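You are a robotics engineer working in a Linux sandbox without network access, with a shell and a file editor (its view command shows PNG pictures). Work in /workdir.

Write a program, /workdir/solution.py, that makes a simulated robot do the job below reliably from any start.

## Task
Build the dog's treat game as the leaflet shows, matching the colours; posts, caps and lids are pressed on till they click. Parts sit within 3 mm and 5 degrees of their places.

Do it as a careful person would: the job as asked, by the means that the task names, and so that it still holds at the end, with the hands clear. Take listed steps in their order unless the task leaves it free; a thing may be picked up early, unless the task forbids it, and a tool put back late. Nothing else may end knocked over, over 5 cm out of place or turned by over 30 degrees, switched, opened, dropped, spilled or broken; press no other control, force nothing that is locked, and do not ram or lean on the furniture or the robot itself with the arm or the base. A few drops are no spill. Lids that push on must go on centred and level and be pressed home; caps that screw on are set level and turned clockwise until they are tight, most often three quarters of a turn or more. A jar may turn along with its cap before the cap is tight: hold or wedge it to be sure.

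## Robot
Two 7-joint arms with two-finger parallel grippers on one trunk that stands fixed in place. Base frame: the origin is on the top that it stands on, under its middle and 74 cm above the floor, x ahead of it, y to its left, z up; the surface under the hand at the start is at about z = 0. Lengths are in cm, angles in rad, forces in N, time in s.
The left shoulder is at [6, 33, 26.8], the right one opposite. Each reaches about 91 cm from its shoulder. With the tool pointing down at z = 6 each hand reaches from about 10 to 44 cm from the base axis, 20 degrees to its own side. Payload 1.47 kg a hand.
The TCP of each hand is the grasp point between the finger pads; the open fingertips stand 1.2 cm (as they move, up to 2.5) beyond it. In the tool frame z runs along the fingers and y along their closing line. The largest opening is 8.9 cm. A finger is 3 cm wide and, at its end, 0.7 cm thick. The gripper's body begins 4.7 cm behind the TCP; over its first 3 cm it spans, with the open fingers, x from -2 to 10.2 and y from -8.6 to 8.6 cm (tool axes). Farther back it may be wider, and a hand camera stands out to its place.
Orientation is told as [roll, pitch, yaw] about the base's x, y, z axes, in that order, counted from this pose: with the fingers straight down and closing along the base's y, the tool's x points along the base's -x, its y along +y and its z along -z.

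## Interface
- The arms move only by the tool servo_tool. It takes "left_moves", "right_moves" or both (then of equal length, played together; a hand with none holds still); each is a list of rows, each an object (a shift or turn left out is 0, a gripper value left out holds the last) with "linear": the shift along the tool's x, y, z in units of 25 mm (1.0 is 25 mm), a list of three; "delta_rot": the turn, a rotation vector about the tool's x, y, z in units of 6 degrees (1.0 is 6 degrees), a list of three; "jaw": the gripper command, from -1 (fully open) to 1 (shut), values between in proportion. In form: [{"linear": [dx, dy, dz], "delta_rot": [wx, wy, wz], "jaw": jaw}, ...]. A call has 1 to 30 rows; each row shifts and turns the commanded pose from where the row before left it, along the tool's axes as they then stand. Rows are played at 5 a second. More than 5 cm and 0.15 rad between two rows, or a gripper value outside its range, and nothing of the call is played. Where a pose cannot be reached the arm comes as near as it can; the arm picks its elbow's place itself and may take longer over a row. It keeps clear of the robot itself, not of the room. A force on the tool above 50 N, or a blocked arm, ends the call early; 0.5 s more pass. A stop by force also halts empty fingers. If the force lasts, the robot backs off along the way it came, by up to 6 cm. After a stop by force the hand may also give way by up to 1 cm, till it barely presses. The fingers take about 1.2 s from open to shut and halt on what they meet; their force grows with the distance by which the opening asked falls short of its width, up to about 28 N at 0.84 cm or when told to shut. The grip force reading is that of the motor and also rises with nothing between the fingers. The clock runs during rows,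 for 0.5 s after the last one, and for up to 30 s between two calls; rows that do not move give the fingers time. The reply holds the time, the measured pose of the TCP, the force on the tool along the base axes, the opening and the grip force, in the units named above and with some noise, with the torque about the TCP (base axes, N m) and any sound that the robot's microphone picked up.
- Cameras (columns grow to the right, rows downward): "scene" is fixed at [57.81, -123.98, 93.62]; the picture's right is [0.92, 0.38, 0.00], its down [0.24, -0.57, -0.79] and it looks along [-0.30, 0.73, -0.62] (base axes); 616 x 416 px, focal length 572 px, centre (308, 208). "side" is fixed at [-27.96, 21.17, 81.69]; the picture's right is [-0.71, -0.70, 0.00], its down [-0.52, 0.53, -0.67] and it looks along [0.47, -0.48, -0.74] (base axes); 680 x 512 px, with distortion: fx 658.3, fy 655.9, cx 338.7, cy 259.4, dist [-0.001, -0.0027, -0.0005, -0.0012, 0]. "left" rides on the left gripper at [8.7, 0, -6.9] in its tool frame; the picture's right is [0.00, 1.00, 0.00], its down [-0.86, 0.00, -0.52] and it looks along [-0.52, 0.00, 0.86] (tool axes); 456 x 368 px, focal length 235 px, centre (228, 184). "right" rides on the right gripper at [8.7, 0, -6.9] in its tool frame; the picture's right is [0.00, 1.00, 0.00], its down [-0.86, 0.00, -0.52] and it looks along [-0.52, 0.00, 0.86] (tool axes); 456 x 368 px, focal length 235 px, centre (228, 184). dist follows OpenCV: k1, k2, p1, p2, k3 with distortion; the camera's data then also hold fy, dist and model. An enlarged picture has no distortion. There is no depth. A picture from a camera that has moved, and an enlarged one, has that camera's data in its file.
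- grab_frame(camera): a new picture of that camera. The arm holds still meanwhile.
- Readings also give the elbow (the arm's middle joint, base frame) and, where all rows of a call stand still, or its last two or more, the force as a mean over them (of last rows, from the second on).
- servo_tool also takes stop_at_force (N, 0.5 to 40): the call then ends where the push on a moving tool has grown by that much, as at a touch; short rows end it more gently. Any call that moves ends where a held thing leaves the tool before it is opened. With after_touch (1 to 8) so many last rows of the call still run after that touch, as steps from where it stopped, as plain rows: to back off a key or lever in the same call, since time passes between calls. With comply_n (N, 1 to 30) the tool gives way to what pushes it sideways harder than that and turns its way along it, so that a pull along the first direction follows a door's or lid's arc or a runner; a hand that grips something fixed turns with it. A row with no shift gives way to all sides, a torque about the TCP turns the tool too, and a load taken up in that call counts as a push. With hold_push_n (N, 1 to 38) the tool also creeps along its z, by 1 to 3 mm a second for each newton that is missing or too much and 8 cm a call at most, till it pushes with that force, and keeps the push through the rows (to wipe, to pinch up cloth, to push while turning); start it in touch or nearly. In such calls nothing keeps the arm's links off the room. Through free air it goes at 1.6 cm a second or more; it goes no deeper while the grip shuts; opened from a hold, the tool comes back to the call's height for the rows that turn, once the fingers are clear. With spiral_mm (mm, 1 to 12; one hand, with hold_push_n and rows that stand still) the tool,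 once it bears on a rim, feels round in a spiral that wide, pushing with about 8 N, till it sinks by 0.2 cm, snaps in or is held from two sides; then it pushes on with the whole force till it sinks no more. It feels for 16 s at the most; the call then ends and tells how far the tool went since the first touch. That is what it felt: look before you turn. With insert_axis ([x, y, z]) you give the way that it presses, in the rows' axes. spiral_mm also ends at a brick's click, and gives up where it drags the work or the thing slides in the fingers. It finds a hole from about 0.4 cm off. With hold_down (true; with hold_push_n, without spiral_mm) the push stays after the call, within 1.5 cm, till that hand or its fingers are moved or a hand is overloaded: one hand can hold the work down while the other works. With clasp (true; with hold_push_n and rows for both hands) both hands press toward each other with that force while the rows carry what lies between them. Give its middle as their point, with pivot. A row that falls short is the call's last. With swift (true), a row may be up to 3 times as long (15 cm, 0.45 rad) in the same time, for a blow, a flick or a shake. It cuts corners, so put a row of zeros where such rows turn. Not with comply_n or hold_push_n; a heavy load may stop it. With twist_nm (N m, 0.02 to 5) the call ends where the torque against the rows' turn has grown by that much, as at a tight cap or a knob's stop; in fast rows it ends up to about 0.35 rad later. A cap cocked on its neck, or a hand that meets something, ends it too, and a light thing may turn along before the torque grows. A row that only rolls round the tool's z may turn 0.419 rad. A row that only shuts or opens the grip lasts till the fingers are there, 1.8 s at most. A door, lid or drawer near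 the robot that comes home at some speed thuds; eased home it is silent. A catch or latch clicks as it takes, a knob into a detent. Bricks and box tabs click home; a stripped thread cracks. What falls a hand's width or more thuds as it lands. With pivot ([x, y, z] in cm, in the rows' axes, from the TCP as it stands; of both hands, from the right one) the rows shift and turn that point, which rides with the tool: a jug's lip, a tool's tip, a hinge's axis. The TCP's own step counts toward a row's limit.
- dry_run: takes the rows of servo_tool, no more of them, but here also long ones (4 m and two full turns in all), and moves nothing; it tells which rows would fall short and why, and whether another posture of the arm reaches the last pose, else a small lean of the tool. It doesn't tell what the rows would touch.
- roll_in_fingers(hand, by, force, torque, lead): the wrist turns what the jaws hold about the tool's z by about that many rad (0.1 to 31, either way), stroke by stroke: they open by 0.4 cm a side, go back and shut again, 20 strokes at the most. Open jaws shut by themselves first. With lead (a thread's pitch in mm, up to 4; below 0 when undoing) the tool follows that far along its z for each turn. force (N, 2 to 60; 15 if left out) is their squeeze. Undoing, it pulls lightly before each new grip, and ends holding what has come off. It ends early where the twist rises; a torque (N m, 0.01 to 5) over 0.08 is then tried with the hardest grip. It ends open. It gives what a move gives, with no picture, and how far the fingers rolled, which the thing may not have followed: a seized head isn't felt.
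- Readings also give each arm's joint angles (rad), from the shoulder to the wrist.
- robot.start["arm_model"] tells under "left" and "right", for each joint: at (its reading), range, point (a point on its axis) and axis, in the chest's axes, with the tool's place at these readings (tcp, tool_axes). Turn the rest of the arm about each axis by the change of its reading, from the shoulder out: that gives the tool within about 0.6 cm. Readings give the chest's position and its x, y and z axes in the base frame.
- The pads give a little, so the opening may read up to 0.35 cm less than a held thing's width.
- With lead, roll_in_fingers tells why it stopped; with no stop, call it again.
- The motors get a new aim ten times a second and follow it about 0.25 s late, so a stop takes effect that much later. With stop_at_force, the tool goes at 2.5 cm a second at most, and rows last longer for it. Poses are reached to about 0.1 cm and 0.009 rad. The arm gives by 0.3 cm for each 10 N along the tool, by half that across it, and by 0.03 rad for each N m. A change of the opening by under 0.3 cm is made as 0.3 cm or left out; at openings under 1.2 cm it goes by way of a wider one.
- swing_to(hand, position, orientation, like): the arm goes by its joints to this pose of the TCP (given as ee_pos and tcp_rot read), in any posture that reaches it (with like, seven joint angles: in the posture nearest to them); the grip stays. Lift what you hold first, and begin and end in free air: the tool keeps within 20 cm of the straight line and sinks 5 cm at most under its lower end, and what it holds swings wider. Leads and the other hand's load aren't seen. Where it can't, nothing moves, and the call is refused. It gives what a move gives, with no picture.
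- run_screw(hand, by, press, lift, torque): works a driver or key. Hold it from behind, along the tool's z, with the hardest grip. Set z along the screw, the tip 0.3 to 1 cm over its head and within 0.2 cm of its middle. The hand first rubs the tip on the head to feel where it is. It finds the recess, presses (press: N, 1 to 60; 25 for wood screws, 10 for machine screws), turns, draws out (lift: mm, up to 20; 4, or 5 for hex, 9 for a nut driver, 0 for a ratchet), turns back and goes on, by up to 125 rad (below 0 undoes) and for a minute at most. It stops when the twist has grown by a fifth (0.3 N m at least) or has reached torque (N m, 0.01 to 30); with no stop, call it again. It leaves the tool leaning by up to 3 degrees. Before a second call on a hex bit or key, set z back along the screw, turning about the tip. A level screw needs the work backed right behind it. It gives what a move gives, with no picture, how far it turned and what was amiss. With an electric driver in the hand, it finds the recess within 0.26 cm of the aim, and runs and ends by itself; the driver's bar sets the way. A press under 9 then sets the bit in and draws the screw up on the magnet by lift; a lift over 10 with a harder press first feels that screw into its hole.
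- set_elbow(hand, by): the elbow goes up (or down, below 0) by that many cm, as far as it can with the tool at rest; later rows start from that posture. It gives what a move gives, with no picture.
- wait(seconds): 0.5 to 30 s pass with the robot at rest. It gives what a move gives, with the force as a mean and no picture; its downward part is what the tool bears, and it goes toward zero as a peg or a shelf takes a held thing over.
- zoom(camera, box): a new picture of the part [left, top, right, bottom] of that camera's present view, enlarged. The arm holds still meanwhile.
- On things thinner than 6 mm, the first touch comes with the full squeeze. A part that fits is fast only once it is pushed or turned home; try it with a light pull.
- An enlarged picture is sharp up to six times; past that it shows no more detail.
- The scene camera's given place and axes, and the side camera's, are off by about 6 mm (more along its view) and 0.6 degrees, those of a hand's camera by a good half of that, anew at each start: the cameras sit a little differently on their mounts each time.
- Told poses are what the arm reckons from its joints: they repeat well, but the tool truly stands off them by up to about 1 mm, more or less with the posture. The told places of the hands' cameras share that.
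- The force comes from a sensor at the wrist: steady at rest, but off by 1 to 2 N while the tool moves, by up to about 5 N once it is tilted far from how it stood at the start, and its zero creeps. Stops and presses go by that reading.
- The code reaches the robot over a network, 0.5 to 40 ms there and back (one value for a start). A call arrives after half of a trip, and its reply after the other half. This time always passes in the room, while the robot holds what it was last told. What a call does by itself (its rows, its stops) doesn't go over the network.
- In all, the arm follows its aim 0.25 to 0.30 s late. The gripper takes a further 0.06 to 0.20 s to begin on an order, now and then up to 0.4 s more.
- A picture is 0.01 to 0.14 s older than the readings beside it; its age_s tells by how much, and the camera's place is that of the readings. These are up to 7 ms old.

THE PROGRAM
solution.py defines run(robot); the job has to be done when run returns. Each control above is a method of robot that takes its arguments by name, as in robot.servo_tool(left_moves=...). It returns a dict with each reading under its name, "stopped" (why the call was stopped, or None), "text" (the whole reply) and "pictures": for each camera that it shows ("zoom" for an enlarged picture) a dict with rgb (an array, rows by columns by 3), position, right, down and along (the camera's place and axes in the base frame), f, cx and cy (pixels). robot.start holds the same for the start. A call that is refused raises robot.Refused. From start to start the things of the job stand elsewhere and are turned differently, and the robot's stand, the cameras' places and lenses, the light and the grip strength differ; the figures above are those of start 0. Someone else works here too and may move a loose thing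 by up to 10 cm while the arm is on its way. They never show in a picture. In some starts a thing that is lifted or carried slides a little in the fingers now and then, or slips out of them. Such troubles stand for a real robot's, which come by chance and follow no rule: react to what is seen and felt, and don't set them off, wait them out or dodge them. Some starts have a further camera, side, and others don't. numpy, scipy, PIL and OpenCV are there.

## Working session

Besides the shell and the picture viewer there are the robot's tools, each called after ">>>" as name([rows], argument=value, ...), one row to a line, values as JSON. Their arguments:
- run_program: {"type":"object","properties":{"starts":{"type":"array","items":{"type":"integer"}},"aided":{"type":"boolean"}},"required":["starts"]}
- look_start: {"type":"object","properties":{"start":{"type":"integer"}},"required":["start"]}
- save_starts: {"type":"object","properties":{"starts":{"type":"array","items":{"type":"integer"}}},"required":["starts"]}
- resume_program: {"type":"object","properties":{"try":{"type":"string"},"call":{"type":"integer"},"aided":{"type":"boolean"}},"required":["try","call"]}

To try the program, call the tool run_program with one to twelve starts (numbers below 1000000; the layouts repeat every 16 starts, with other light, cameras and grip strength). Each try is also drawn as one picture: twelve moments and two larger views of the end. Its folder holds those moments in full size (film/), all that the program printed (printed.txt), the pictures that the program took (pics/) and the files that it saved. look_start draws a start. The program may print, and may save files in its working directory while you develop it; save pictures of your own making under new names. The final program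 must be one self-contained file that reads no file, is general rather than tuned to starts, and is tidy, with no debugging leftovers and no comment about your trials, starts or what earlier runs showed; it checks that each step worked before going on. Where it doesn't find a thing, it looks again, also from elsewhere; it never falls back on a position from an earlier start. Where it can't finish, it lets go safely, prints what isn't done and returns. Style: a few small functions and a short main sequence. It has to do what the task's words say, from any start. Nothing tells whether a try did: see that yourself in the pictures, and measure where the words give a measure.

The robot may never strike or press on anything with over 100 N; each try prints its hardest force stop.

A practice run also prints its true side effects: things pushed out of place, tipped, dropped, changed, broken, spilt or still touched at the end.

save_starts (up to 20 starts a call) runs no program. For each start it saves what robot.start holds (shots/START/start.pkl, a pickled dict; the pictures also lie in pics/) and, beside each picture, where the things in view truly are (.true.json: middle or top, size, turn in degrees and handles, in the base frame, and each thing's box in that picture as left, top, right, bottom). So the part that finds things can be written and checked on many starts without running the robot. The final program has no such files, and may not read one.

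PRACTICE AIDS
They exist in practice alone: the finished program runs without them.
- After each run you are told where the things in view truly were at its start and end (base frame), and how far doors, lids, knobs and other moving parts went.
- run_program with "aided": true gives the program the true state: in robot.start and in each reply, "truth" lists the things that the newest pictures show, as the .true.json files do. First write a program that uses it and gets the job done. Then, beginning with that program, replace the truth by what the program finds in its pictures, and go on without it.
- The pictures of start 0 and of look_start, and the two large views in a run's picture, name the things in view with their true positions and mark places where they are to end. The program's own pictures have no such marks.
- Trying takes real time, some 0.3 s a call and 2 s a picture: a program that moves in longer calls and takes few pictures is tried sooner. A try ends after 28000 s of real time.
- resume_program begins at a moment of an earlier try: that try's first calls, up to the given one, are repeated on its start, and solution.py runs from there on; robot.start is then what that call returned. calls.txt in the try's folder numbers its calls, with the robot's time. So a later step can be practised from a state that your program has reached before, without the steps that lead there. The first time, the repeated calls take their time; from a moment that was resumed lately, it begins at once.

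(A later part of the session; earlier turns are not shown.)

```bash
cd /workdir && cat src/c_vision.py
```

```text
# ---------------------------------------------------------------- seeing

# Typical values of log(red / green) and log(blue / green).
COLOURS = {
    'grey': [(0, 0), (-0.07, 0.04), (0.04, -0.08), (-0.06, 0.2)],
    'table': [(-0.16, 0.09), (-0.24, 0.17)],
    'wood': [(0.14, -0.24), (0.21, -0.38), (0.28, -0.5)],
    'red': [(0.55, 0.02), (0.95, -0.1)],
    'orange': [(0.38, -0.33), (0.46, -0.62), (0.56, -0.95)],
    'yellow': [(0.11, -0.6), (0.16, -1.05)],
    'green': [(-0.45, -0.28), (-0.8, -0.52), (-0.3, -0.6)],
    'blue': [(-0.29, 0.38), (-0.58, 0.54)],
}


def camera_pose(picture):
    axes = np.array([picture['right'], picture['down'], picture['along']]).T
    return pose(picture['position'], Rotation.from_matrix(axes).as_rotvec())


def sample(image, uv):
    uv = np.float32(uv)
    flat = uv.reshape(-1, uv.shape[-2], 2)
    values = [cv2.remap(image, flat[i:i + 30000], None, cv2.INTER_LINEAR) for i in range(0, len(flat), 30000)]
    return np.concatenate(values).reshape(uv.shape[:-1] + image.shape[2:])


class View:
    """A picture with its camera, and each pixel's colour by name."""

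    def __init__(self, picture, arm=None):
        self.arm, self.told = arm, camera_pose(picture)
        self.f, self.centre = picture['f'], np.array([picture['cx'], picture['cy']]) - 0.5
        self.rgb = cv2.GaussianBlur(np.float32(picture['rgb']), (0, 0), 0.7)
        self.size = np.array(self.rgb.shape[1::-1])
        log = np.log(self.rgb + 6)
        a, b = log[..., 0] - log[..., 1], log[..., 2] - log[..., 1]
        table = np.hypot(a + 0.19, b - 0.12) < 0.13
        if table.mean() > 0.2:      # the table's known hue takes out the camera's colour cast
            a, b = a - np.median(a[table]) - 0.2, b - np.median(b[table]) + 0.12
        nearest = np.argmin([np.min([np.hypot(a - p, b - q) for p, q in typical], 0)
                             for typical in COLOURS.values()], 0)
        self.maps = {name: np.float32(nearest == i) for i, name in enumerate(COLOURS)}
        self.maps['pale'] = np.log(self.rgb.min(2) + 10) / 0.3
        fingers = [moved(arm.pose, box(*ranges)) for ranges in finger_boxes(arm.gap + 0.2)] if arm else []
        self.fingers = [faces_of(corners) for corners in fingers]
        self.clear = np.ones(self.size[::-1], np.float32)   # 0 where the fingers hide the scene
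        for corners in fingers and [*fingers, np.vstack(fingers[2::3])]:
            cv2.fillConvexPoly(self.clear, self.polygon(corners), 0)

    def camera(self):
        return self.told @ self.arm.mount_error if self.arm else self.told

    def project(self, points):
        q = moved(inv(self.camera()), points)
        return q[..., :2] / np.maximum(q[..., 2:], 0.5) * self.f + self.centre

    def shows(self, uv, margin=3):
        return ((uv > margin) & (uv < self.size - 1 - margin)).all(-1)

    def sees(self, thing):
        """The share of the thing that is in the picture and not behind the fingers."""
        return sample(self.clear, self.project(moved(thing.pose, thing.corners))).mean()

    def scale(self, point):
        """Pixels for each cm at that point."""
        return self.f / norm(point - self.told[:3, 3])

    def polygon(self, points):
        return cv2.convexHull(np.int32(np.clip(self.project(points), -3e4, 3e4).round()))

    def paint(self, things):
        """For each pixel the number of the colour that these things should give it."""
        image, eye = np.zeros(self.size[::-1], np.uint8), self.told[:3, 3]
        for thing in sorted(things, key=lambda thing: (thing.name != 'board', -norm(thing.centre() - eye))):
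            for piece in thing.pieces if thing.name != 'tube' else []:
                number = 0 if piece.hole else list(COLOURS).index(piece.colour)
                cv2.fillConvexPoly(image, self.polygon(moved(thing.pose, piece.corners)), number)
        return image

    def outline(self, thing, others):
        """Yields each piece's colour, the points of its outline that should show, and their outward normals."""
        painted = self.paint([thing, *others])
        solids = self.fingers + [other.hull() for other in others if norm(other.centre() - thing.centre()) < 30]
        for piece in [piece for piece in thing.pieces if (abs(thing.pose[2, 2]) > 0.7) in piece.shows]:
            uv = self.project(moved(thing.pose, piece.corners))
            order = cv2.convexHull(np.float32(uv), returnPoints=False)[:, 0]
            uv, corners = uv[order], piece.corners[np.r_[order, order[0]]]
            length = np.r_[0, np.cumsum(norm(np.diff(corners, axis=0), axis=1))]
            along = np.arange(0.1, length[-1], max(0.2, length[-1] / 150))
            points = np.column_stack([np.interp(along, length, c) for c in corners.T])
            way = (np.roll(uv, -1, 0) - uv)[np.searchsorted(length, along) - 1]
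            normals = way[:, ::-1] * (1, -1) / (norm(way, axis=1)[:, None] + 1e-9) * (-1 if piece.hole else 1)
            placed = moved(thing.pose, points)
            uv = self.project(placed)
            keep = self.shows(uv, 5)
            for faces in solids:
                keep &= ~hides(faces, self.camera()[:3, 3], placed)
            if piece.colour != 'pale':
                beside = np.int32((uv + 3 * normals)[keep].round())
                keep[keep] = painted[beside[:, 1], beside[:, 0]] != list(COLOURS).index(piece.colour)
            if keep.any():
                yield piece.colour, points[keep], normals[keep]

    def edges(self, uv, normals, colour, reach):
        """Where that colour ends along each normal, within reach pixels, and whether it does."""
        steps = np.arange(-reach - 3, reach + 3.1, 0.5)
        rays = uv[:, None] + normals[:, None] * steps[:, None]
        values = sample(self.maps[colour], rays)
        drop = np.clip(values[:, :-6] - values[:, 6:], 0, None)
        best = np.argmax(np.minimum(drop, 1) * (1 - 0.5 * (steps[3:-3] / (reach + 2)) ** 2) + 0.01 * drop, 1)
        found = drop[np.arange(len(uv)), best] > (0.2 if colour == 'pale' else 0.45)
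        rgb = sample(self.rgb, rays)
        contrast, at = norm(rgb[:, 2:] - rgb[:, :-2], axis=2) ** 3, steps[3:-3][best]
        for _ in range(2):
            weights = contrast * (abs(steps[1:-1] - at[:, None]) <= 1.6) + 1e-9
            at = weights @ steps[1:-1] / weights.sum(1)
        return uv + normals * at[:, None], found & self.shows(uv + normals * at[:, None])

    def evidence(self, colour, known, around):
        """For each pixel: 1 where it speaks for a further thing of that colour, -1 where against."""
        maps = self.maps
        if colour == 'pale':
            scale, pale = self.scale(around), maps['pale']
            usual = cv2.medianBlur(np.uint8(pale * 12), min(int(12 * scale), 250) | 1) / np.float32(12)
            white = np.uint8(pale > np.median(pale[self.clear > 0]) + 1.2)
            _, labels, stats, _ = cv2.connectedComponentsWithStats(white)
            large = cv2.dilate(white * (stats[labels, cv2.CC_STAT_AREA] > 90 * scale ** 2), np.ones((5, 5)))
            paler = (pale - usual) * (maps['table'] + maps['grey']) * (1 - large)
            return np.clip(cv2.dilate(paler, np.ones((3, 3))) * 2 - 0.5, -0.5, 1) * self.clear
        votes = 1.2 * maps[colour] - 0.2 - 0.8 * (maps['table'] + (colour != 'wood') * maps['wood'])
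        taken = np.uint8(self.paint(known) == list(COLOURS).index(colour))
        return votes * (cv2.dilate(taken, np.ones((5, 5))) == 0) * self.clear


# How far a thing may be off its expected pose: shifts along x, y and z, and turns about them.
ON_TABLE = (1, 1, 0.05, 0.003, 0.003, 0.3)
ROUGHLY = (1, 1, 0.3, 0.05, 0.05, 0.3)
ANYHOW = (1.5, 1.5, 1.5, 0.3, 0.3, 0.3)
SEATED = (0.1, 0.1, 0.1, 0.015, 0.015, 0.03)
IN_HAND = (0.5, 0.1, 0.3, 0.01, 0.1, 0.02)


def fit(thing, views, others, spread, reach=0.6, axes=np.eye(4), riders=(), camera_spread=()):
    """Moves the thing till its outline lies on the edges seen; returns the share of it that does.

    The riders move along and count as a part of it. With camera_spread the error in the mounting
    of the views' camera is found too.
    """
    frame, spread = pose(thing.centre(), turn_of(axes)), np.r_[spread, camera_spread]
    start, x, share = inv(frame) @ thing.pose, np.zeros(len(spread)), 0.

    def misses(x):
        thing.pose = frame @ pose(x[:3], x[3:6]) @ start
        if camera_spread:
            views[0].arm.mount_error = pose(x[6:9], x[9:])
        return np.concatenate([((view.project(moved(member.pose, points)) - edges) * normals).sum(1)
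                               for view, member, points, normals, edges in seen]) / scales

    def residuals(x):
        miss, soft = misses(x), np.maximum(reach / 5, 0.4 / scales)
        tamed = np.sign(miss) * soft * np.sqrt(np.log1p((miss / soft) ** 2))
        return np.r_[tamed / np.maximum(0.015, 0.3 / scales) * np.sqrt(30 / len(miss)), x / spread]

    for reach in (reach, reach / 2, 0.2, 0.1):
        seen, scales, wanted = [], [], 0
        for view, member in product(views, (thing, *riders)):
            scale = view.scale(member.centre())
            rest = [other for other in (thing, *others) if other is not member]
            for colour, points, normals in view.outline(member, rest):
                uv = view.project(moved(member.pose, points))
                edges, found = view.edges(uv, normals, colour, max(2, round(reach * scale)))
                seen.append((view, member, points[found], normals[found], edges[found]))
                scales += [scale] * found.sum()
                wanted += len(points)
        if len(scales) < 12:
            return 0.
        scales = np.array(scales)
        x = least_squares(residuals, x, x_scale=spread, max_nfev=25, ftol=1e-4).x
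        share = np.sum(abs(misses(x)) < np.maximum(0.06, 1.2 / scales)) / wanted
    return share


def probes(thing, rest):
    """Groups of points on the thing: the colour that should show, the points, and how to sum them up."""
    if thing.name == 'tube':
        wall = lathe((2.07, 10), n=14) if abs(rest[2, 2]) > 0.7 else box((-1.4, 0, 1.4), [0], (2, 4, 6, 8, 9.4))
        pins = box((-3.8, -2.9, -2.4, 2.4, 2.9, 3.8), [0], [6.5])
        return [('pale', points, np.mean) for points in (wall, lathe((1.5, 0.5), n=8), pins)]
    groups = []
    for piece in thing.pieces:
        middle = piece.corners.mean(0)
        corners = piece.corners[::max(1, len(piece.corners) // 12)] - middle
        if piece.colour == thing.colour:
            points = np.vstack([middle + corners * size for size in (0.85, 0.55, 0.2)])
            groups += [(piece.colour, points, np.mean)] * (3 if thing.name == 'board' else 1)
        elif not piece.hole:
            groups.append((piece.colour, middle + lathe((1.2, 0), (1.9, 0), (2.6, 0), n=8), np.max))
    return groups


def search(thing, views, others, around, radius, rest=np.eye(4), heights=(0,), least=0.2):
    """Yields the likeliest poses of the thing lying like rest at one of these heights, best first."""
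    groups = probes(thing, rest)
    votes = [{colour: view.evidence(colour, others, around) for colour in {group[0] for group in groups}}
             for view in views]
    line = np.arange(-radius, radius, 1.2 if thing.name == 'board' else 0.5)
    places = box(line + around[0], line + around[1], heights)
    for other in others:
        places = places[outside(other.hull(), places + (0, 0, 1)).max(1) > 0.8]

    def scores(places, T, groups):
        total, weight = 0., 0.6
        for view, vote in zip(views, votes):
            for colour, points, sum_up in groups:
                uv = view.project(places[:, None] + moved(T, points))
                total += sum_up(sample(vote[colour], uv), 1) / len(groups)
                weight += sample(view.clear, uv).mean(1) / len(groups)
        return total / weight

    colour, points, _ = groups[0]
    if thing.name != 'tube' or abs(rest[2, 2]) < 0.7:
        points = points.mean(0) + (points - points.mean(0))[::2] * 0.4
    places = places[np.argsort(-scores(places, rest, [(colour, points, np.mean)]))[:500 * min(4, len(heights))]]
    symmetry = thing.kind.symmetry if abs(rest[2, 2]) > 0.7 else 1
    turns = [turn(z=yaw) @ rest for yaw in np.arange(0, 2 * np.pi / symmetry, np.pi / 18)] if symmetry else [rest]
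    table = np.array([scores(places, T, groups) for T in turns])
    least = max(least, 0.7 * table.max())
    log('   search', thing, table.max())  #D
    for _ in range(3):
        i, j = np.unravel_index(np.argmax(table), table.shape)
        if table[i, j] > least:
            yield pose(places[j]) @ turns[i]
        table[:, norm(places - places[j], axis=1) < 5] = 0


def fit_best(thing, starts, views, *arguments, **options):
    """Fits the thing from each of these poses and keeps the best; one that is mostly hidden counts less."""
    results = [(0., thing.pose)]
    for thing.pose in starts:
        share = fit(thing, views, *arguments, **options)
        results.append((share * min(1, max(view.sees(thing) for view in views) / 0.6), thing.pose))
    share, thing.pose = max(results, key=lambda result: result[0])
    return share


def orient(part, views):
    """Of the poses with the same outline, gives the part the one whose slot or hollow is seen where it should be."""
    def score(T):
        total = 0.
        for view, (normal, hollow, solid) in product(views, marks(part.name)):
            ray = view.told[:3, 3] - moved(T, hollow[0])
            uv = view.project(moved(T, [hollow, solid]))
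            a, b = np.log(sample(view.rgb, uv).max(2) + 10)
            total += (max(0, T[:3, :3] @ normal @ ray / norm(ray) - 0.1) * sample(view.clear, uv).mean()
                      * (min(np.median(abs(a - b)), 0.3) - 0.08))
        return total

    flip = shift(z=part.height) @ turn(x=np.pi)
    poses = [part.pose @ T for T in (np.eye(4), turn(z=np.pi / 2), flip, flip @ turn(z=np.pi / 2))]
    log('orient', part, np.array([score(T) for T in poses]))  #D
    part.pose = max(poses[:4 if part.name == 'post' else 3], key=lambda T: score(T) + 0.01 * (T is poses[0]))
```

```bash
cd /workdir && cat src/d_arm.py src/e_bench.py
```

```text
# ---------------------------------------------------------------- the arms

class Trouble(Exception):
    """A step did not work; it may be tried again after a new look."""


def rows_along(poses, step, bend):
    """Rows of servo_tool that lead through the poses, in whole mm and half degrees as the arm takes them."""
    rows, now = [], poses[0]
    for a, b in zip(poses, poses[1:]):
        change = inv(a) @ b
        n = int(max(norm(change[:3, 3]) / step, norm(turn_of(change)) / bend)) + 1
        for share in np.arange(1, n + 1) / n:
            rest = inv(now) @ a @ pose(change[:3, 3] * share, turn_of(change) * share)
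            way, degrees = (rest[:3, 3] * 10).round() / 10, (np.degrees(turn_of(rest)) * 2).round() / 2
            rows.append({'linear': (way / 2.5).tolist(), 'delta_rot': (degrees / 6).tolist()})
            now = now @ pose(way, np.radians(degrees))
    return rows


class Arm:
    REACH = 63.5    # from the shoulder to the wrist
    INWARD = 1.3    # how far it can swing toward the middle and stay well clear of the trunk

    def __init__(self, robot, side):
        self.robot, self.side = robot, side
        self.sign = 1 if side == 'left' else -1
        self.shoulder = np.array([6., 33. * self.sign, 0.])
        self.mount_error, self.calibrated, self.parked, self.clicks = np.eye(4), False, False, 0
        self.load = self.held = None    # what it holds, and the pose of that in the tool's frame
        self.mishaps = []               # poses at which something went wrong
        self.read(robot.start)

    def read(self, reply):
        def reading(name):
            return np.array(reply[f'{self.side}_{name}'])
        self.pose = pose(reading('ee_pos'), Rotation.from_euler('xyz', reading('tcp_rot')).as_rotvec()) @ turn(y=np.pi)
        self.gap, self.joints = float(reading('finger_gap')), reading('joint angles')
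        self.clicks += 'snap' in reply['text']
        log_reply(self, reply)  #D

    def call(self, control, **arguments):
        """Uses one of the robot's controls; returns why it was cut short, if it was."""
        try:
            reply = getattr(self.robot, control)(**arguments)
        except self.robot.Refused as refusal:
            raise Trouble(str(refusal)) from refusal
        self.read(reply)
        if self.load and (self.gap < 1 or 'left the tool' in str(reply['stopped'])):
            self.load.pose, self.load = pose(self.pose[:3, 3] * (1, 1, 0)), None
            raise Trouble('it slipped out of the fingers')
        if self.load:
            self.load.pose = self.pose @ self.held
        return reply['stopped']

    def play(self, rows, **options):
        self.parked = False
        for i in range(0, len(rows), 30):
            stopped = self.call('servo_tool', **{self.side + '_moves': rows[i:i + 30]}, **options)
            if stopped:
                return stopped

    def move(self, *poses, step=3.5, bend=0.13, **options):
        return self.play(rows_along([self.pose, *poses], step, bend), **options)

    def go(self, *poses, within=0.8, **options):
        """Moves through free air, and makes sure of arriving."""
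        stopped = self.move(*poses, **options)
        if stopped or norm((self.pose - poses[-1])[:3, 3]) > within:
            self.fail(poses[-1], stopped or f'the {self.side} hand fell short of its aim')

    def fail(self, T, reason):
        self.mishaps.append(T)
        raise Trouble(reason)

    def grip(self, gap):
        self.play([{'jaw': float(np.clip(1 - 2 * gap / 8.9, -1, 1))}])

    def look(self):
        self.call('wait', seconds=0.6)
        return View(self.robot.grab_frame(camera=self.side)['pictures'][self.side], self)

    def zoom(self, view, points, margin=0.8):
        """An enlarged picture of these points; view is the camera's present one."""
        uv = np.clip(view.project(points), 0, view.size)
        span = np.ptp(uv, axis=0) + 2 * margin * view.scale(points.mean(0))
        size = view.size * np.clip((span / view.size).max(), 0.2, 1)
        corner = np.clip((uv.min(0) + uv.max(0) - size) / 2, 0, view.size - size)
        reply = self.robot.zoom(camera=self.side, box=[int(v) for v in (*corner, *(corner + size))])
        return View(reply['pictures']['zoom'], self)

    def polar(self, T):
        """Radius, azimuth and height about the shoulder; the wrist's twist; the fingers' lean."""
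        x, y, z = T[:3, 3] - self.shoulder
        azimuth = np.arctan2(y, x)
        R = turn(z=-azimuth) @ T @ turn(x=np.pi)
        axis = np.cross((0, 0, 1), R[:3, 2])
        lean = axis * np.arccos(np.clip(R[2, 2], -1, 1)) / max(norm(axis), 1e-9)
        return np.r_[np.hypot(x, y), azimuth, z, turn_of(turn(*-lean) @ R)[2], lean[:2]]

    def from_polar(self, radius, azimuth, z, twist=0., lean_x=0., lean_y=0.):
        return (pose(self.shoulder, (0, 0, azimuth)) @ pose((radius, 0, z), (lean_x, lean_y, 0))
                @ turn(z=twist) @ turn(x=np.pi))

    def clear_of_trunk(self, azimuth, margin=0.):
        return self.sign * np.clip(self.sign * azimuth, margin - self.INWARD, 2)

    def wrist(self, T):
        """The pose of the wrist's middle joint for this pose of the tool; it turns about its y."""
        W = T @ shift(z=-24.7)
        return W @ turn(z=heading_of((self.shoulder - W[:3, 3])[:2] @ W[:2, :3])) @ shift(x=7.6)

    def stretch(self, T):
        """How far out and how far up from the shoulder the wrist then is."""
        x, y, z = moved(turn(z=-heading_of(T[:3, 3] - self.shoulder)), self.wrist(T)[:3, 3] - self.shoulder)
        return np.sign(x) * np.hypot(x, y), z - 26.8

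    def headroom(self, T):
        """How far the hand can rise from this pose."""
        out, up = self.stretch(T)
        return np.sqrt(max(self.REACH ** 2 - out ** 2, 0)) - up

    def strain(self, T):
        """A cost for poses that twist the wrist, stretch the arm, or fold it till the elbow must swing aside."""
        (out, up), twist = self.stretch(T), self.polar(T)[3]
        swing = np.interp(np.hypot(out, up), (10.3, 12, 15), (0.6, 0.35, 0))
        x, y, _ = moved(T, [(0, 0, -8), (9, 0, -9)]).T     # the hand's body and its camera
        from_columns = min(np.hypot(x - self.shoulder[0], abs(y) - abs(self.shoulder[1])) - (13.8, 10))
        if out < 7 or np.hypot(out, up) < 10.3 or abs(twist) + swing > 2.75 or self.headroom(T) < 15 or from_columns < 0:
            return np.inf
        mishaps = sum(max(0, 2 - unlike(T, old)) for old in self.mishaps)
        return 0.2 * twist ** 2 + 10 * swing + max(0, out - 48) / 10 + 3 * max(0, 1.5 - from_columns) + 4 * mishaps

    def arc(self, start, goal, height):
        """Poses that lead up to height, or as near as the arm can, round the shoulder and down to goal."""
        a, b = self.polar(start), self.polar(goal)
        if start is self.pose:
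            wound = self.sign * self.joints[6]
            a[3] = wound + wrap(a[3] - wound)
        a[2], b[2] = max(a[2], height), max(b[2], height)
        poses = [self.from_polar(*v) for v in np.linspace(a, b, 9)]
        return [shift(z=min(0, self.headroom(T))) @ T for T in poses] + [goal]

    def travel(self, goal, height=32., **options):
        if abs(self.joints[2]) > 0.4:
            self.raise_elbow()
        self.go(*self.arc(self.pose, goal, height), **options)

    def reaches(self, poses):
        rows = rows_along([self.pose, *poses], step=100, bend=3)
        try:
            return 'every row is in reach' in self.robot.dry_run(**{self.side + '_moves': rows})['text']
        except self.robot.Refused:
            return False

    def raise_elbow(self):
        self.call('set_elbow', hand=self.side, by=30)

    def untangle(self):
        """Swings back to the plain posture if the upper arm or the wrist has turned over."""
        if max(abs(self.joints[[2, 4]])) > 1.7:
            azimuth = self.clear_of_trunk(self.polar(self.pose)[1])
            self.call('swing_to', hand=self.side, position=self.from_polar(38, azimuth, 42)[:3, 3].tolist(),
                      orientation=[0, 0, wrap(azimuth + np.pi)], like=[azimuth, -0.3, 0, 1.6, 0, 1.9, 0])

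    def park(self, away_from):
        spots = [self.from_polar(28, azimuth * self.sign, 45) for azimuth in (0.25, 0.7, 1.2)]
        self.travel(next((T for T in spots if norm((T[:3, 3] - away_from)[:2]) > 36), spots[-1]), height=42)
        self.parked = True


# ---------------------------------------------------------------- what stands where

CLASH = 30.     # the cost of a pose in which the hand would touch another thing


class Bench:
    """The arms, the kit as last seen, and the pictures that show which space is free."""

    def __init__(self, robot):
        self.robot = robot
        self.arms = [Arm(robot, side) for side in ('left', 'right')]
        self.arm = self.arms[0]     # the one in use
        self.board, self.parts = Thing('board', 'wood'), parts_in_order()
        self.overviews = []

    def others(self, thing):
        return [other for other in (self.board, *self.parts) if other is not thing and other.pose is not None]

    def seat(self, part):
        return self.board.pose @ part.place

    def in_place(self, part, shift_limit, turn_limit):
        errors = [inv(T) @ part.pose @ shift(*part.middle) for T in alike(part, self.seat(part))]
        error = min(errors, key=lambda T: norm(turn_of(T)))
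        log('error', part, error[:3, 3] - part.middle, np.degrees(turn_of(error)))  #D
        return (norm(error[:3, 3] - part.middle) < shift_limit
                and norm(turn_of(error)[:3 if part.kind.symmetry else 2]) < turn_limit)

    def use(self, arm):
        for other in self.arms:
            if other is not arm and not other.parked:
                self.arm = other
                other.park(self.board.centre())
        self.arm = arm
        return arm

    def overview(self, point, aside=0.):
        """A picture of that spot from high above, from so far to the side."""
        def cost(arm):
            distance = arm.polar(pose(point))[0]
            return 0.2 * abs(distance - 36) + max(0, distance - 58) + 8 * arm.parked

        arm = self.use(min(self.arms, key=cost))
        distance, bearing = arm.polar(pose(point))[:2]
        radius, lean = (np.interp(distance, (15, 30, 52, 72), v) for v in ((33, 37, 44, 60), (-0.1, 0.05, 0.45, 0.5)))
        azimuth = arm.clear_of_trunk(bearing, abs(aside) / (radius + 6)) + aside / (radius + 6)
        sideways = distance * np.sin(bearing - azimuth) / 80
        arm.travel(arm.from_polar(radius, azimuth, 36, 0, sideways, -lean), 36, within=np.inf)
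        return arm.look()

    def close_ups(self, points):
        """Enlarged pictures of these points from two sides."""
        return [self.arm.zoom(view, points) for view in (self.overview(points.mean(0), aside) for aside in (-17, 17))]

    def fit_board(self, views, spread=ON_TABLE, **options):
        """Finds the board anew near where it was, with the posts and caps that are fast on it."""
        board = self.board
        board.pose = before = pose((*board.pose[:2, 3], 0), (0, 0, heading_of(board.pose[:, 0])))
        riders = [part for part in self.parts if part.clicked and part.name != 'lid']
        share = fit(board, views, self.others(board), spread, riders=riders, **options)
        log_fit(self, board, views, share)  #D
        if share < 0.55:
            board.pose = before
        return share >= 0.55

    def look_at_board(self):
        view = self.overview(self.board.centre())
        if not self.fit_board([view], spread=ROUGHLY, reach=2):
            self.board.pose = next(search(self.board, [view], [], self.board.centre(), 25), self.board.pose)
            if not self.fit_board([view], spread=ROUGHLY, reach=2):
                raise Trouble('the board was not made out')
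        return view

    def calibrate(self, arm):
        """Finds how the hand's camera sits on its mount, from pictures of the board."""
        arm.grip(0)
        views = []
        for x, twist in ((-8, -1.5), (8, -1.5), (0, 0), (8, 1.5), (-8, 1.5)):
            spot = self.board.pose @ shift(x, 2, BOARD_TOP)
            radius, azimuth = arm.polar(spot)[:2]
            arm.travel(arm.from_polar(min(radius, 62), azimuth, 21, twist), 21 if views else 32, within=np.inf)
            views.append(arm.look())
            views.append(arm.zoom(views[-1], moved(spot, square(5, 0))))
        if not self.fit_board(views, spread=(1, 1, 0.01, 0.001, 0.001, 0.1), reach=1.2,
                              camera_spread=(0.4, 0.4, 0.4, 0.01, 0.01, 0.01)):
            arm.mount_error = np.eye(4)
            raise Trouble('the board is not where it was')
        arm.calibrated = True
        log('mount', arm.mount_error[:3, 3], np.degrees(turn_of(arm.mount_error)))  #D

    def find(self, part, views, around, radius):
        """Looks for a loose part where it was, or standing near by; it keeps its old pose if it is not seen."""
        before, others = part.pose, self.others(part)
        starts = [] if before is None else [before]
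        starts += [T @ turn(z=yaw) for T in search(part, views, others, around, radius)
                   for yaw in ((0, 0.5, -0.5) if part.name == 'post' else (0,))]
        views = [view for view in views if view.arm.calibrated] or views
        share = fit_best(part, starts, views, others, ON_TABLE)
        log('find', part, share, None if part.pose is None else part.centre())  #D
        if share < 0.45:
            part.pose = before
        return share >= 0.45

    def unseen(self, points):
        """Which of these points no overview showed to be free."""
        return sum(sample(view.free, view.project(points)) for view in self.overviews) < 0.5

    def in_the_way(self, points, part):
        """Yields the other things near these points, each with the room that is left."""
        for other in self.others(part):
            near = points[norm(points - other.centre(), axis=1) < norm(other.corners - other.middle, axis=1).max() + 3]
            if len(near):
                yield other, outside(other.hull(), near).max(1).min()

    def crowding(self, arm, T, gap, part):
        """A cost for how near the hand and wrist come to other things, and to space that was not seen to be free."""
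        points = np.vstack([moved(T, hand_points(gap)), moved(arm.wrist(T), WRIST_POINTS)])
        if points[:, 2].min() < 0.1:
            return np.inf
        cost = sum(2 * max(0, 1.5 - room) ** 2 + CLASH * (room < 0.2) for _, room in self.in_the_way(points, part))
        points = points[::3]
        unknown = self.unseen(points) & self.unseen(points * (1, 1, 0)) & (points[:, 2] < 30)
        return cost + min(CLASH, 3 * unknown.sum())


def find_board(bench):
    """Looks out from both hands and from the fixed cameras, turning further till the board shows."""
    robot, board, views = bench.robot, bench.board, []
    for arm in bench.arms:
        arm.move(shift(z=np.clip(34 - arm.pose[2, 3], 0, max(0, arm.headroom(arm.pose)))) @ arm.pose)
        arm.grip(0)
    for azimuth in (0, 0.6, -0.4):
        for bench.arm in bench.arms:
            bench.arm.travel(bench.arm.from_polar(33, azimuth * bench.arm.sign, 45, 0, 0, -0.54), 42)
            bench.arm.raise_elbow()
            views.append(bench.arm.look())
        views += [View(robot.grab_frame(camera=name)['pictures'][name])
                  for name in ('scene', 'side') if name in robot.start['pictures']]
        board.pose = next(search(board, views, [], np.array([35, 0, 0]), 75, least=0.35), None)
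        if board.pose is not None:
            return views
    raise Trouble('the board was not found')


def survey(bench):
    """Finds the board and the parts round it."""
    views = find_board(bench)
    views += [bench.overview(moved(bench.board.pose, (x, -4, 0))) for x in (28, -28)]
    views.append(bench.look_at_board())
    bench.calibrate(bench.arm)
    for part in bench.parts:
        bench.find(part, [view for view in views if view.arm], bench.board.centre(), 60)
    for view in views:
        table = cv2.morphologyEx(view.maps['table'], cv2.MORPH_OPEN, np.ones((5, 5)))
        view.free = np.maximum(table, cv2.dilate(np.float32(view.paint(bench.others(None)) > 0), np.ones((7, 7))))
    bench.overviews = views


def examine(bench, part, view):
    """Makes out from two more sides how the part lies that was glimpsed in this view."""
    views = [view] + bench.close_ups(part.centre() + square(norm(part.corners - part.middle, axis=1).max() + 3, -3, 3))
    others, starts = bench.others(part), [part.pose]
    for rest in part.rests():
        starts += list(search(part, views, others, part.centre(), 6, rest, np.arange(0, 15, 0.9)))[:1]
    starts += [T @ turn(x=lean) for T in starts[1:] for lean in (0.35, -0.35) if part.name != 'tube']
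    fit_best(part, starts, views, others, ANYHOW, reach=1.2)
    share = fit(part, views, others, ANYHOW)
    orient(part, views[1:])
    log_fit(bench, part, views, share, part.pose)  #D
    part.settle(0.12)
    return share > 0.45


def locate(bench, part):
    """Looks for a part that may lie anywhere and anyhow: first where it was, then round the board."""
    bench.arm.grip(0)
    bench.look_at_board()
    part.rest_on(None)
    last = bench.seat(part) if part.pose is None else part.pose
    ring = moved(bench.board.pose, np.vstack([(0, 0, 0), lathe((28, 0), n=6), lathe((50, 0), n=8)]))
    ring = ring[~bench.unseen(ring)]
    for spot in [last[:3, 3] * (1, 1, 0), *sorted(ring, key=lambda spot: norm(spot - last[:3, 3]))]:
        view, others = bench.overview(spot), bench.others(part)
        starts = [T for rest in part.rests() for T in search(part, [view], others, spot, 35, rest, (0, BOARD_TOP, 14))]
        if (fit_best(part, [bench.seat(part), *starts], [view], others, ON_TABLE) > 0.3
                and examine(bench, part, view)):
            break
    else:
        part.pose = last
        raise Trouble('it was not found')
    if bench.in_place(part, *((2, np.inf) if part.clicked else (0.5, 0.1))):
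        part.rest_on(bench.board)
    else:
        part.clicked = False
```

```bash
cd /workdir && cat src/f_plan.py
```

```text
# ---------------------------------------------------------------- planning

@dataclass
class Plan:
    arm: Arm
    grasp: np.ndarray       # the tool's pose at the part
    release: np.ndarray     # the tool's pose at the part's new place
    final: bool             # whether that is its place in the game, or a stop on the table


def width_of(part):
    """A cup is taken by its knob while it stands, else by its rim."""
    return 5. if part.name == 'cup' and not part.upright() else part.kind.width


def tilt_of(up):
    """The tilt of the hand at which this direction in the tool's frame points up."""
    return np.arctan2(up[0], -up[2])


def lowest_tip(T, gap):
    return moved(T, box(*finger_boxes(gap)[0]))[:, 2].min()


def grasps(part):
    """Yields poses of the tool that take the part, each with a cost."""
    frame, width, grips = part.pose, width_of(part), [part.kind.grip]
    if not part.upright():
        grips = {'post': (9., 4.), 'tube': (7.8, 2.3)}.get(part.name, [0.25])[:1 if frame[2, 2] < -0.7 else 2]
    if frame[2, 2] < -0.7 and part.name != 'cup':
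        frame = frame @ shift(z=part.height) @ turn(x=np.pi)
    if part.name in ('post', 'cap'):
        yaws = np.arange(0, 2 * np.pi, np.pi / 2)
    elif part.name == 'tube' and part.upright():
        yaws = [half + off for half in (0, np.pi) for off in (0, 0.3, -0.3)]
    else:
        yaws = np.arange(0, 2 * np.pi, np.pi / 6) + (heading_of(frame[2]) if abs(frame[2, 2]) < 0.99 else 0)
    for grip, yaw, tilt in product(grips, yaws, (0, 0.15, -0.15, 0.3, -0.3, 0.45, -0.52, 0.6, 0.75, 0.9, 1.05)):
        T = frame @ turn(z=yaw) @ hand_pose((0, 0, 0), 0)
        angle = wrap(tilt - tilt_of(T[2]))
        if abs(T[2, 1]) > 0.45 or abs(angle) > 2.2:
            continue
        tips = (1.2 * np.sin(angle), 0, grip + 1.4 * abs(np.sin(angle)) + max(0, -np.cos(angle)))
        T = frame @ turn(z=yaw) @ hand_pose(tips, 0, angle) @ shift(z=-tip_depth(width))
        T = shift(z=max(0, part.lowest() + 0.25 - lowest_tip(T, width))) @ T
        askew = abs(np.sin(2 * yaw)) if part.name == 'tube' and part.upright() else 0
        yield T, 10 * abs(tilt) + 10 * abs(T[2, 1]) + 2 * askew + 0.5 * (grips[0] - grip)


def before(grasp):
    return grasp @ shift(z=-9)


def into_game(bench, part, grasp):
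    """The poses of the tool that put the part, so grasped, in its place, each with a cost."""
    held = inv(grasp) @ part.pose
    if not part.upright() or abs(tilt_of(held[:, 2])) > part.kind.most_tilt:
        return []
    return [(T @ inv(held), 0) for T in alike(part, bench.seat(part))]


def free_places(bench, part, arm):
    """The best few places on the table where the hand has room to tilt far both ways, each with a cost."""
    seat, places = bench.seat(part)[:3, 3], []
    builder = min(bench.arms, key=lambda other: norm(other.shoulder - seat))
    for radius, azimuth in product((36, 42, 49), arm.sign * np.arange(-arm.INWARD, 1.7, 0.14)):
        spot = arm.from_polar(radius, azimuth, 0)[:3, 3]
        room = min(outside(other.hull(), spot + (0, 0, 1)).max() for other in bench.others(part))
        if room > 5 and not bench.unseen(spot + lathe((0, 0), (4, 0), (8, 0), n=8)).any():
            cost = (max(0, 10 - room) + 0.05 * norm(spot - part.centre()) + 0.05 * norm(spot - seat)
                    + max(0, norm(spot - builder.shoulder) - 56))
            for twist in (1.3, -1.3, 0)[:3 if radius > 45 else 2]:
                place = arm.from_polar(radius, azimuth, 0, twist)
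                tilted = [shift(z=3) @ place @ turn(y=tilt) for tilt in (-0.52, 1.05)]
                more = sum(arm.strain(T) + bench.crowding(arm, T, 7, part) for T in tilted)
                places.append((place, cost + more + abs(twist)))
    return sorted(places, key=lambda place: place[1])[:8]


def onto_table(part, grasp, places):
    """Yields poses of the tool that set the part down, turned toward upright as far as the hand can, with costs."""
    held, now = inv(grasp) @ part.pose, tilt_of(grasp[2])
    needed = wrap(tilt_of(held[:, 2]) - now)
    for turned in (needed, 0, np.pi / 2, -np.pi / 2):
        tilt, left = now + turned, abs(wrap(needed - turned))
        T = hand_pose((0, 0, 0), 0, tilt)
        height = -moved(T @ held, part.corners)[:, 2].min()
        fall = max(0, 0.15 - height - lowest_tip(T, width_of(part)))
        if -1.1 < tilt < 1.1 and fall < 0.8 and (turned == needed or left < abs(needed) + 0.01 > 0.5):
            for place, cost in places:
                yield shift(z=height + fall) @ place @ turn(y=tilt), cost + 12 * left + 5 * fall + 2 * abs(tilt)


def best_plan(bench, part, final, limit, settled):
    """The way to move the part with the most room and the least strain; once settled, the hand would rather stay."""
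    takes = [(cost + arm.strain(T) + 3 * arm.parked - 10 * (settled and unlike(arm.pose, before(T)) < 1), arm, T)
             for T, cost in grasps(part) for arm in bench.arms]
    places = lru_cache(lambda arm: free_places(bench, part, arm))
    best, least, width = None, np.inf, width_of(part)
    for cost, arm, grasp in sorted(takes, key=lambda take: take[0]):
        crowding = max(bench.crowding(arm, T, width + 2, part) for T in (grasp, before(grasp))) if cost < least else limit
        if crowding < limit:
            for release, more in into_game(bench, part, grasp) if final else onto_table(part, grasp, places(arm)):
                total = cost + crowding + more + arm.strain(release)
                if total < least:
                    total += bench.crowding(arm, release, width + 1, part)
                if total < least:
                    best, least = Plan(arm, grasp, release, final), total
    if best: best.total = least  #D
    return best


def plan_move(bench, part, finals, settled):
    """Plans to take the part to its place or, where no hand can do that, to stand it on a better spot."""
    for limit, final in product((CLASH, np.inf), finals):
        for _ in range(8):
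            plan = best_plan(bench, part, final, limit, settled)
            if not plan:
                break
            arm = bench.use(plan.arm)
            way = [*arm.arc(arm.pose, before(plan.grasp), 32), plan.grasp]
            down = [shift(z=z) @ plan.release for z in (12, 9, 6, 3, 0)]
            if arm.reaches(way + arm.arc(plan.grasp, down[0], 26) + down[1:]):
                log('plan', part, arm.side, plan.total, final, arm.polar(plan.grasp), arm.polar(plan.release))  #D
                return plan
            arm.mishaps.append(plan.release if arm.reaches(way) else plan.grasp)
            log('no reach', arm.side, plan.total, arm.polar(plan.grasp), arm.polar(plan.release), arm.mishaps[-1] is plan.grasp)  #D
    raise Trouble('no hand can move it')
```

```bash
cd /workdir && cat src/g_steps.py; cat dev/debug.py dev/x3.py dev/build.py dev/sub.py
```

```text
# ---------------------------------------------------------------- the steps

def aim(bench, part, finals):
    """Brings an open hand over the part and returns a plan that rests on a close look at it."""
    plan = plan_move(bench, part, finals, settled=False)
    for _ in range(4):
        arm = plan.arm
        if plan.final and not arm.calibrated:
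            bench.calibrate(arm)
        arm.grip(width_of(part) + 2)
        arm.travel(before(plan.grasp))
        view = arm.look()
        if not bench.find(part, [view], part.centre(), 13):
            raise Trouble('it is not where it was')
        for other in bench.others(part)[1:]:
            if not other.base and view.sees(other) > 0.8:
                bench.find(other, [view], other.centre(), 12)
        close = arm.zoom(view, moved(part.pose, part.corners))
        share = fit(part, [close], bench.others(part), ON_TABLE, reach=0.4)
        orient(part, [close])
        log_fit(bench, part, [close], share)  #D
        plan = plan_move(bench, part, finals, settled=True)
        if share > 0.4 and plan.arm is arm and unlike(arm.pose, before(plan.grasp)) < 1:
            return plan
    raise Trouble('it was not made out')


def pick(bench, part, plan):
    """Takes the part, if a last look still shows it between the fingers, and lifts it a little."""
    arm, width, expected = plan.arm, width_of(part), part.pose
    arm.grip(width + 2)
    arm.go(before(plan.grasp))
    arm.go(plan.grasp @ shift(z=-4), stop_at_force=6)
    share = fit(part, [arm.look()], bench.others(part), ON_TABLE)
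    change, part.pose = norm(part.centre() - moved(expected, part.middle)), expected
    log('last look', share, change)  #D
    if share < 0.3 or change > 0.6:
        raise Trouble('it is not where it was')
    arm.go(plan.grasp, step=0.5, stop_at_force=5)
    arm.grip(0)
    if abs(arm.gap - width) > 0.45:
        arm.fail(plan.grasp, f'the fingers closed to {arm.gap:.1f} cm')
    held, part.taken_from = inv(arm.pose) @ part.pose, part.pose
    arm.load, arm.held = part, shift(y=-moved(held, (0, 0, inv(held)[2, 3]))[1]) @ held
    if arm.move(shift(z=3) @ arm.pose, step=1, stop_at_force=8):
        arm.load = None
        arm.fail(plan.grasp, 'it is stuck')


def carry(bench, part, goal):
    """Carries the part just high enough to clear the kit, and higher where the way was not seen to be free."""
    arm = bench.arm
    height = 17 + norm(moved(arm.held, part.corners), axis=1).max()
    if any(bench.crowding(arm, T, part.kind.width, part) > 1 for T in arm.arc(arm.pose, goal, height)[:-1]):
        height = 33
    log('carry', height)  #D
    arm.travel(goal, height)


def let_go(arm, room):
    arm.load = None
    arm.grip(arm.gap + room)
    arm.go(arm.pose @ shift(z=-4), shift(z=4) @ arm.pose @ shift(z=-4.5), step=2)


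def set_down(bench, part, release):
    arm = bench.arm
    carry(bench, part, shift(z=9) @ release)
    arm.raise_elbow()
    arm.go(shift(z=3) @ release, step=2, stop_at_force=6)
    arm.move(shift(z=-0.3) @ release, step=0.25, stop_at_force=2.5)
    log('set down', (arm.pose - release)[:3, 3], arm.joints)  #D
    part.pose = release @ arm.held
    part.settle(0.7)
    let_go(arm, 1.6)


def mate_of(bench, part):
    """The post that a cap goes on, or the tube that a lid goes on."""
    name = {'cap': 'post', 'lid': 'tube'}.get(part.name)
    return next((other for other in bench.parts if other.name == name and other.place[0, 3] == part.place[0, 3]), None)


def sight(bench, part):
    """From above its place, measures how the part lies in the hand and where exactly it has to go."""
    arm, mate = bench.arm, mate_of(bench, part)
    view = arm.look()
    slid = [shift(z=-way) @ part.pose for way in np.arange(0, part.height - part.kind.grip, 0.8)]
    close = arm.zoom(view, np.vstack([moved(T, part.corners) for T in slid]))
    share = fit_best(part, slid, [close], bench.others(part), IN_HAND, axes=arm.pose)
    if part.name == 'post':
        orient(part, [close])
    log_fit(bench, part, [close], share, inv(arm.pose) @ part.pose, arm.held)  #D
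    if share < 0.4 or not part.upright():
        raise Trouble('it was not made out in the hand')
    arm.held = inv(arm.pose) @ part.pose
    below = arm.zoom(view, moved(bench.seat(part), square(3, part.kind.depth)))
    if not bench.fit_board([view, below], spread=(1, 1, 0.1, 0.003, 0.003, 0.1)):
        raise Trouble('the board is not where it was')
    if part.name in ('post', 'cup'):
        fit(bench.board, [below], bench.others(bench.board), (0.2, 0.2, 0.01, 0.001, 0.001, 0.001), 0.2)
        log_fit(bench, bench.board, [below], 0.)  #D
    seat = bench.seat(part)
    if mate:
        share = fit(mate, [below], bench.others(mate), (0.3, 0.3, 0.03, 0.02, 0.003, 0.01), 0.4, seat)
        log_fit(bench, mate, [below], share, inv(bench.seat(mate)) @ mate.pose)  #D
        if share > 0.4:
            seat[:2, 3] = moved(mate.pose, (0, 0, mate.height))[:2]
    return seat


def insert(arm, part, seat, attempt):
    """Dips one edge of the leaning part in, draws it against the wall, rights it and lowers it."""
    kind, held = part.kind, arm.held
    if kind.symmetry:
        seat = max(alike(part, seat), key=lambda T: np.trace(T.T[:3, :3] @ (arm.pose @ held)[:3, :3]))
    else:
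        held = held @ turn(z=heading_of((inv(arm.pose @ held) @ seat)[:, 0]))
    ways = [(1, 0, 0), (-1, 0, 0)] if part.name == 'lid' else list(square(0.5 ** 0.5, 0))
    inward = 1 if arm.stretch(seat @ inv(held))[0] > 35 else -1
    way = np.array(sorted(ways, key=lambda way: inward * norm(moved(seat, way) - arm.shoulder))[attempt % 2])
    edge, lean = shift(*way * abs(kind.edge)), 0.11 * bool(kind.edge)
    start, wall = (-0.4, 0.25) if attempt else (-0.25, 0.18)
    mouth = seat @ shift(z=kind.depth) @ edge

    def at(lean, aside, height):
        return (mouth @ shift(*way * aside * np.sign(kind.edge)) @ shift(z=height)
                @ turn(*np.cross((0, 0, 1), way) * lean) @ inv(held @ edge))

    def height():
        return (inv(mouth) @ arm.pose @ held @ edge)[2, 3]

    def where(what):  #D
        T = inv(mouth) @ arm.pose @ held @ edge  #D
        log(what, way, T[:3, 3] * 10, np.degrees(turn_of(T)))  #D
    arm.go(at(0, 0, height()), at(0, 0, 4), at(lean, start, 2), step=2)
    arm.go(at(lean, start, 0.5), step=0.5, stop_at_force=10)
    where('over')  #D
    if kind.edge:
        arm.move(at(lean, start, -0.45), step=0.1, stop_at_force=3)
        where('dipped')  #D
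        dip = height()
        arm.move(at(lean, wall, dip), at(0, wall, dip), step=0.1, bend=0.02, stop_at_force=10)
        where('righted')  #D
    arm.move(at(0, 0, min(height(), 0.5) - 0.1), at(0, 0, -kind.depth - 0.4), step=0.2,
             stop_at_force=15 if kind.press_gap else 4)
    where('lowered')  #D
    return height() < -0.5 * kind.depth


def put_in(bench, part, release):
    """Brings the held part to its place in the game."""
    arm, clicks = bench.arm, bench.arm.clicks
    back = release[:3, 2] / release[2, 2] if part.kind.press_gap else np.array([0, 0, 1])
    above = shift(*back * part.kind.hover) @ shift(z=part.kind.depth) @ release
    carry(bench, part, above)
    for attempt in range(4):
        if insert(arm, part, sight(bench, part), attempt):
            part.rest_on(bench.board)
            part.clicked = arm.clicks > clicks
            return let_go(arm, 1.2)
        arm.go(shift(z=above[2, 3] - arm.pose[2, 3]) @ arm.pose, above, step=2)
        arm.call('wait', seconds=4)     # a tube that was touched swings for a while
    arm.fail(release, 'it did not go in')


def press_home(bench, part):
    """Presses on the part with the fingertips, harder each time, till it clicks."""
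    arm, gap, clicks = bench.arm, part.kind.press_gap, bench.arm.clicks
    top = np.r_[moved(part.pose, (0, 0, part.height))[:2], part.kind.seat + part.height]
    row = heading_of(bench.board.pose[:, 0])
    quarter = np.pi / 2 * round(wrap(heading_of(arm.pose[:, 0]) - row) / (np.pi / 2))
    home = hand_pose(top + (0, 0, tip_depth(gap)), row + quarter)
    arm.grip(gap)
    arm.travel(shift(z=2) @ home, arm.pose[2, 3])
    for force in (22, 32, 40):
        arm.move(shift(z=-1.8) @ home, step=0.2, stop_at_force=force)
        log('pressed', force, arm.pose[2, 3] - home[2, 3], arm.clicks - clicks)  #D
        if arm.clicks > clicks:
            break
    part.presses += 1
    part.clicked = arm.clicks > clicks
    arm.go(shift(z=6) @ home, step=2)


def seen_in_place(bench, part, views):
    part.pose = seat = min(alike(part, bench.seat(part)), key=lambda T: norm(T - part.pose))
    share = fit(part, views, bench.others(part), SEATED, reach=0.4)
    log_fit(bench, part, views, share)  #D
    good, part.pose = share > 0.5 and bench.in_place(part, 0.5, np.radians(5)), seat
    return good


def move_on(bench, part):
    """Takes the part to its place or stands it up; where a loose thing is in the fingers' way, moves that instead."""
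    plan = aim(bench, part, finals=(True, False))
    fingers = moved(plan.grasp, hand_points(width_of(part) + 2))
    blockers = [other for other, room in bench.in_the_way(fingers, part)
                if room < 0 and not other.base and other is not bench.board]
    if blockers:
        part = blockers[0]
        log('BLOCKER', part)  #D
        plan = aim(bench, part, finals=(False,))
    pick(bench, part, plan)
    (put_in if plan.final else set_down)(bench, part, plan.release)


def build_in(bench, part):
    """Puts the part in its place, presses it home and checks it there."""
    log('=====', part)  #D
    for _ in range(6):
        if not part.base:
            move_on(bench, part)
    if not part.base:
        raise Trouble('it did not stand up')
    if part.kind.press_gap and not part.clicked:
        press_home(bench, part)
    arm = bench.arm
    view = arm.look()
    bench.fit_board([view])
    if not seen_in_place(bench, part, [arm.zoom(view, moved(bench.seat(part), part.corners))]):
        raise Trouble('it does not sit in its place')
    if part.kind.press_gap and not part.clicked:
        if part.presses < 3:
            raise Trouble('it did not click')
        print(f'{part}: it is pressed right down, but no click was heard')
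    arm.go(shift(z=max(0, 26 - arm.pose[2, 3])) @ arm.pose)
    arm.raise_elbow()
    part.done = True


def withdraw(bench):
    """After trouble: lifts the hand clear, and puts back what it still holds."""
    arm = bench.arm
    arm.call('wait', seconds=1.5)
    if not arm.load and 0.5 < arm.gap < 7:
        arm.grip(arm.gap + 1.5)
    if arm.pose[2, 3] < 28:
        back = arm.pose @ shift(z=0 if arm.load else -4)
        arm.move(back, shift(z=min(31 - back[2, 3], arm.headroom(back))) @ back, step=2)
    arm.untangle()
    arm.raise_elbow()
    if arm.load:
        set_down(bench, arm.load, arm.load.taken_from @ inv(arm.held))


def persist(bench, step, part=None, tries=8):
    """Does the step, starting afresh after any trouble; tells whether it got done."""
    for arm in bench.arms:
        arm.mishaps.clear()
    for attempt in range(tries + 1):
        try:
            if attempt:
                withdraw(bench)
            if attempt < tries:
                if part and (attempt or part.pose is None):
                    locate(bench, part)
                step(bench, part) if part else step(bench)
                return True
        except Trouble as trouble:
            print(f'{part or "the kit"}: {trouble}')
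            log_trouble(bench, part, trouble)  #D
    return False


def check(bench):
    """Takes a last look from two sides, and marks as lost what has left its place."""
    bench.arm.grip(0)
    bench.look_at_board()
    views = bench.close_ups(moved(bench.board.pose, box((-14.5, 14.5), (-8.5, 8.5), (0, 14))))
    bench.fit_board(views)
    lost = [part for part in bench.parts if part.name not in ('post', 'tube') and not seen_in_place(bench, part, views)]
    log('out of place', *lost)  #D
    for part in lost:
        part.base, part.local, part.done = None, None, False


def clear_hands(bench):
    bench.use(bench.arm).park(bench.board.centre())


def run(robot):
    bench = Bench(robot)
    if persist(bench, survey, tries=3):
        for _ in range(3):
            if not all(part.done or persist(bench, build_in, part) for part in bench.parts):
                break
            persist(bench, check, tries=2)
            if all(part.done for part in bench.parts):
                break
        persist(bench, clear_hands, tries=2)
    missing = [str(part) for part in bench.parts if not part.done]
    print('Not done: ' + ', '.join(missing) if missing else 'The game is built.')


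# ---- debugging
np.set_printoptions(precision=2,suppress=True,linewidth=200)
_L={'n':0,'t':0,'truth':[],'pic':0}
def log(*a):
    with open('log.txt','a') as f: f.write(' '.join(f'{x:.2f}' if isinstance(x,(float,np.floating)) else str(x) for x in a)+'\n')
def log_reply(arm,r):
    _L['t']=r['time_s']; _L['truth']=r.get('truth') or _L['truth']
    extra=[l for l in r['text'].split('\n') if not l.startswith(('left','right','chest','time_s','truth','stopped')) and l.strip()]
    h=arm.side
    with open('moves.txt','a') as f: f.write(f"t={r['time_s']} {h} p={r[h+'_ee_pos']} F={r[h+'_force']} gap={r[h+'_finger_gap']} q={r[h+'_joint angles']} el={r[h+'_elbow']} {(r['stopped'] or '')[:200]} {extra}\n")
    if (r['stopped'] and 'as much as was asked' not in r['stopped']) or any('heard' in e for e in extra): log('   !',f"t={r['time_s']}",(r['stopped'] or '')[:110],[e[:80] for e in extra if 'heard' in e])
def log_fit(bench,thing,views,share,*Ts):
    _L['pic']+=1
    log(f"fit#{_L['pic']} t={_L['t']}",thing,share,thing.centre(),np.degrees(heading_of(thing.pose[:,0])),*[f"{T[:3,3]}{np.degrees(turn_of(T if T[2,2]>0 else turn(x=np.pi)@T))}" for T in Ts])
    if thing.name!='board' and _L['truth'] and len(views)==3:
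        t=min(_L['truth'],key=lambda t:norm(thing.centre()-t['centre'])); log('    truth',t['name'],thing.centre()-t['centre'],t['tilt'],round(np.degrees(np.arccos(np.clip(thing.pose[2,2],-1,1)))))
    v=views[-1]; im=np.clip(v.rgb,0,255).astype(np.uint8)[...,::-1].copy()
    for c,P,n in v.outline(thing,bench.others(thing)):
        for u in v.project(moved(thing.pose,P)): cv2.circle(im,tuple(int(k) for k in np.round(u)),1,(255,0,255),-1)
    cv2.imwrite(f"fit{_L['pic']:03d}.jpg",im)
def log_trouble(bench,part,trouble):
    import pickle
    _L['n']+=1
    log('TROUBLE',_L['n'],f"t={_L['t']}",part,trouble)
    def vw(v): return dict(told=v.told,f=v.f,centre=v.centre,size=v.size,free=np.packbits(v.free>0.5),side=v.arm and v.arm.side)
    pickle.dump(dict(board=bench.board.pose,parts=[(p.pose,bool(p.base),p.clicked) for p in bench.parts],part=part and bench.parts.index(part),truth=_L['truth'],
        arms=[{k:v for k,v in vars(a).items() if k not in ('robot','load')} for a in bench.arms],views=[vw(v) for v in bench.overviews]),open(f"trouble{_L['n']}.pkl",'wb'))
# practice only: opens the fingers in mid-carry
CHANCE=0.4
_carry=carry; _done=set(); _rng=[None]
def carry(bench,part,goal):
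    if _rng[0] is None: _rng[0]=np.random.default_rng(int(abs(bench.robot.start['pictures']['scene']['position'][0])*1000)+SEED)
    rng=_rng[0]; arm=bench.arm
    if id(part) not in _done:
        _done.add(id(part))
        if rng.random()<CHANCE:
            poses=arm.arc(arm.pose,goal,17+norm(moved(arm.held,part.corners),axis=1).max())
            rows=rows_along([arm.pose,*poses],3.5,0.13)
            n=int(rng.integers(0,len(rows))); rows=(rows+[{}]*3)[:n+2]; rows[n]=dict(rows[n],jaw=float(1-2*(arm.gap+1.5)/8.9))
            arm.load=None; arm.play(rows); arm.call('wait',seconds=0.5); arm.grip(0)
            log('DROP',part,n,arm.pose[:3,3]); part.pose=pose(arm.pose[:3,3]*(1,1,0))
            raise Trouble('test drop')
    _carry(bench,part,goal)
SEED=1
import sys,glob
s=''.join(open(f).read() for f in sorted(glob.glob('/workdir/src/*.py')))
if 'final' in sys.argv: s=''.join(l for l in s.splitlines(True) if not l.rstrip().endswith('#D'))
else: s+=open('/workdir/dev/debug.py').read()
for f in sys.argv[1:]:
    if f.endswith('.py'): s+='\n\n'+open(f).read()
open('/workdir/solution.py','w').write(s); compile(s,'solution.py','exec'); print(len(s.splitlines()),'lines')
def sub(f,*pairs):
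    f='/workdir/src/'+f
    s=open(f).read()
    for a,b in pairs:
        assert s.count(a)==1,(f,a,s.count(a))
        s=s.replace(a,b)
    open(f,'w').write(s)
def between(f,a,b,new):
    f='/workdir/src/'+f
    s=open(f).read(); i=s.index(a); j=s.index(b,i) if b else len(s)
    open(f,'w').write(s[:i]+new+s[j:])

def rep(f,a,b): sub(f+'.py',(a,b))
```

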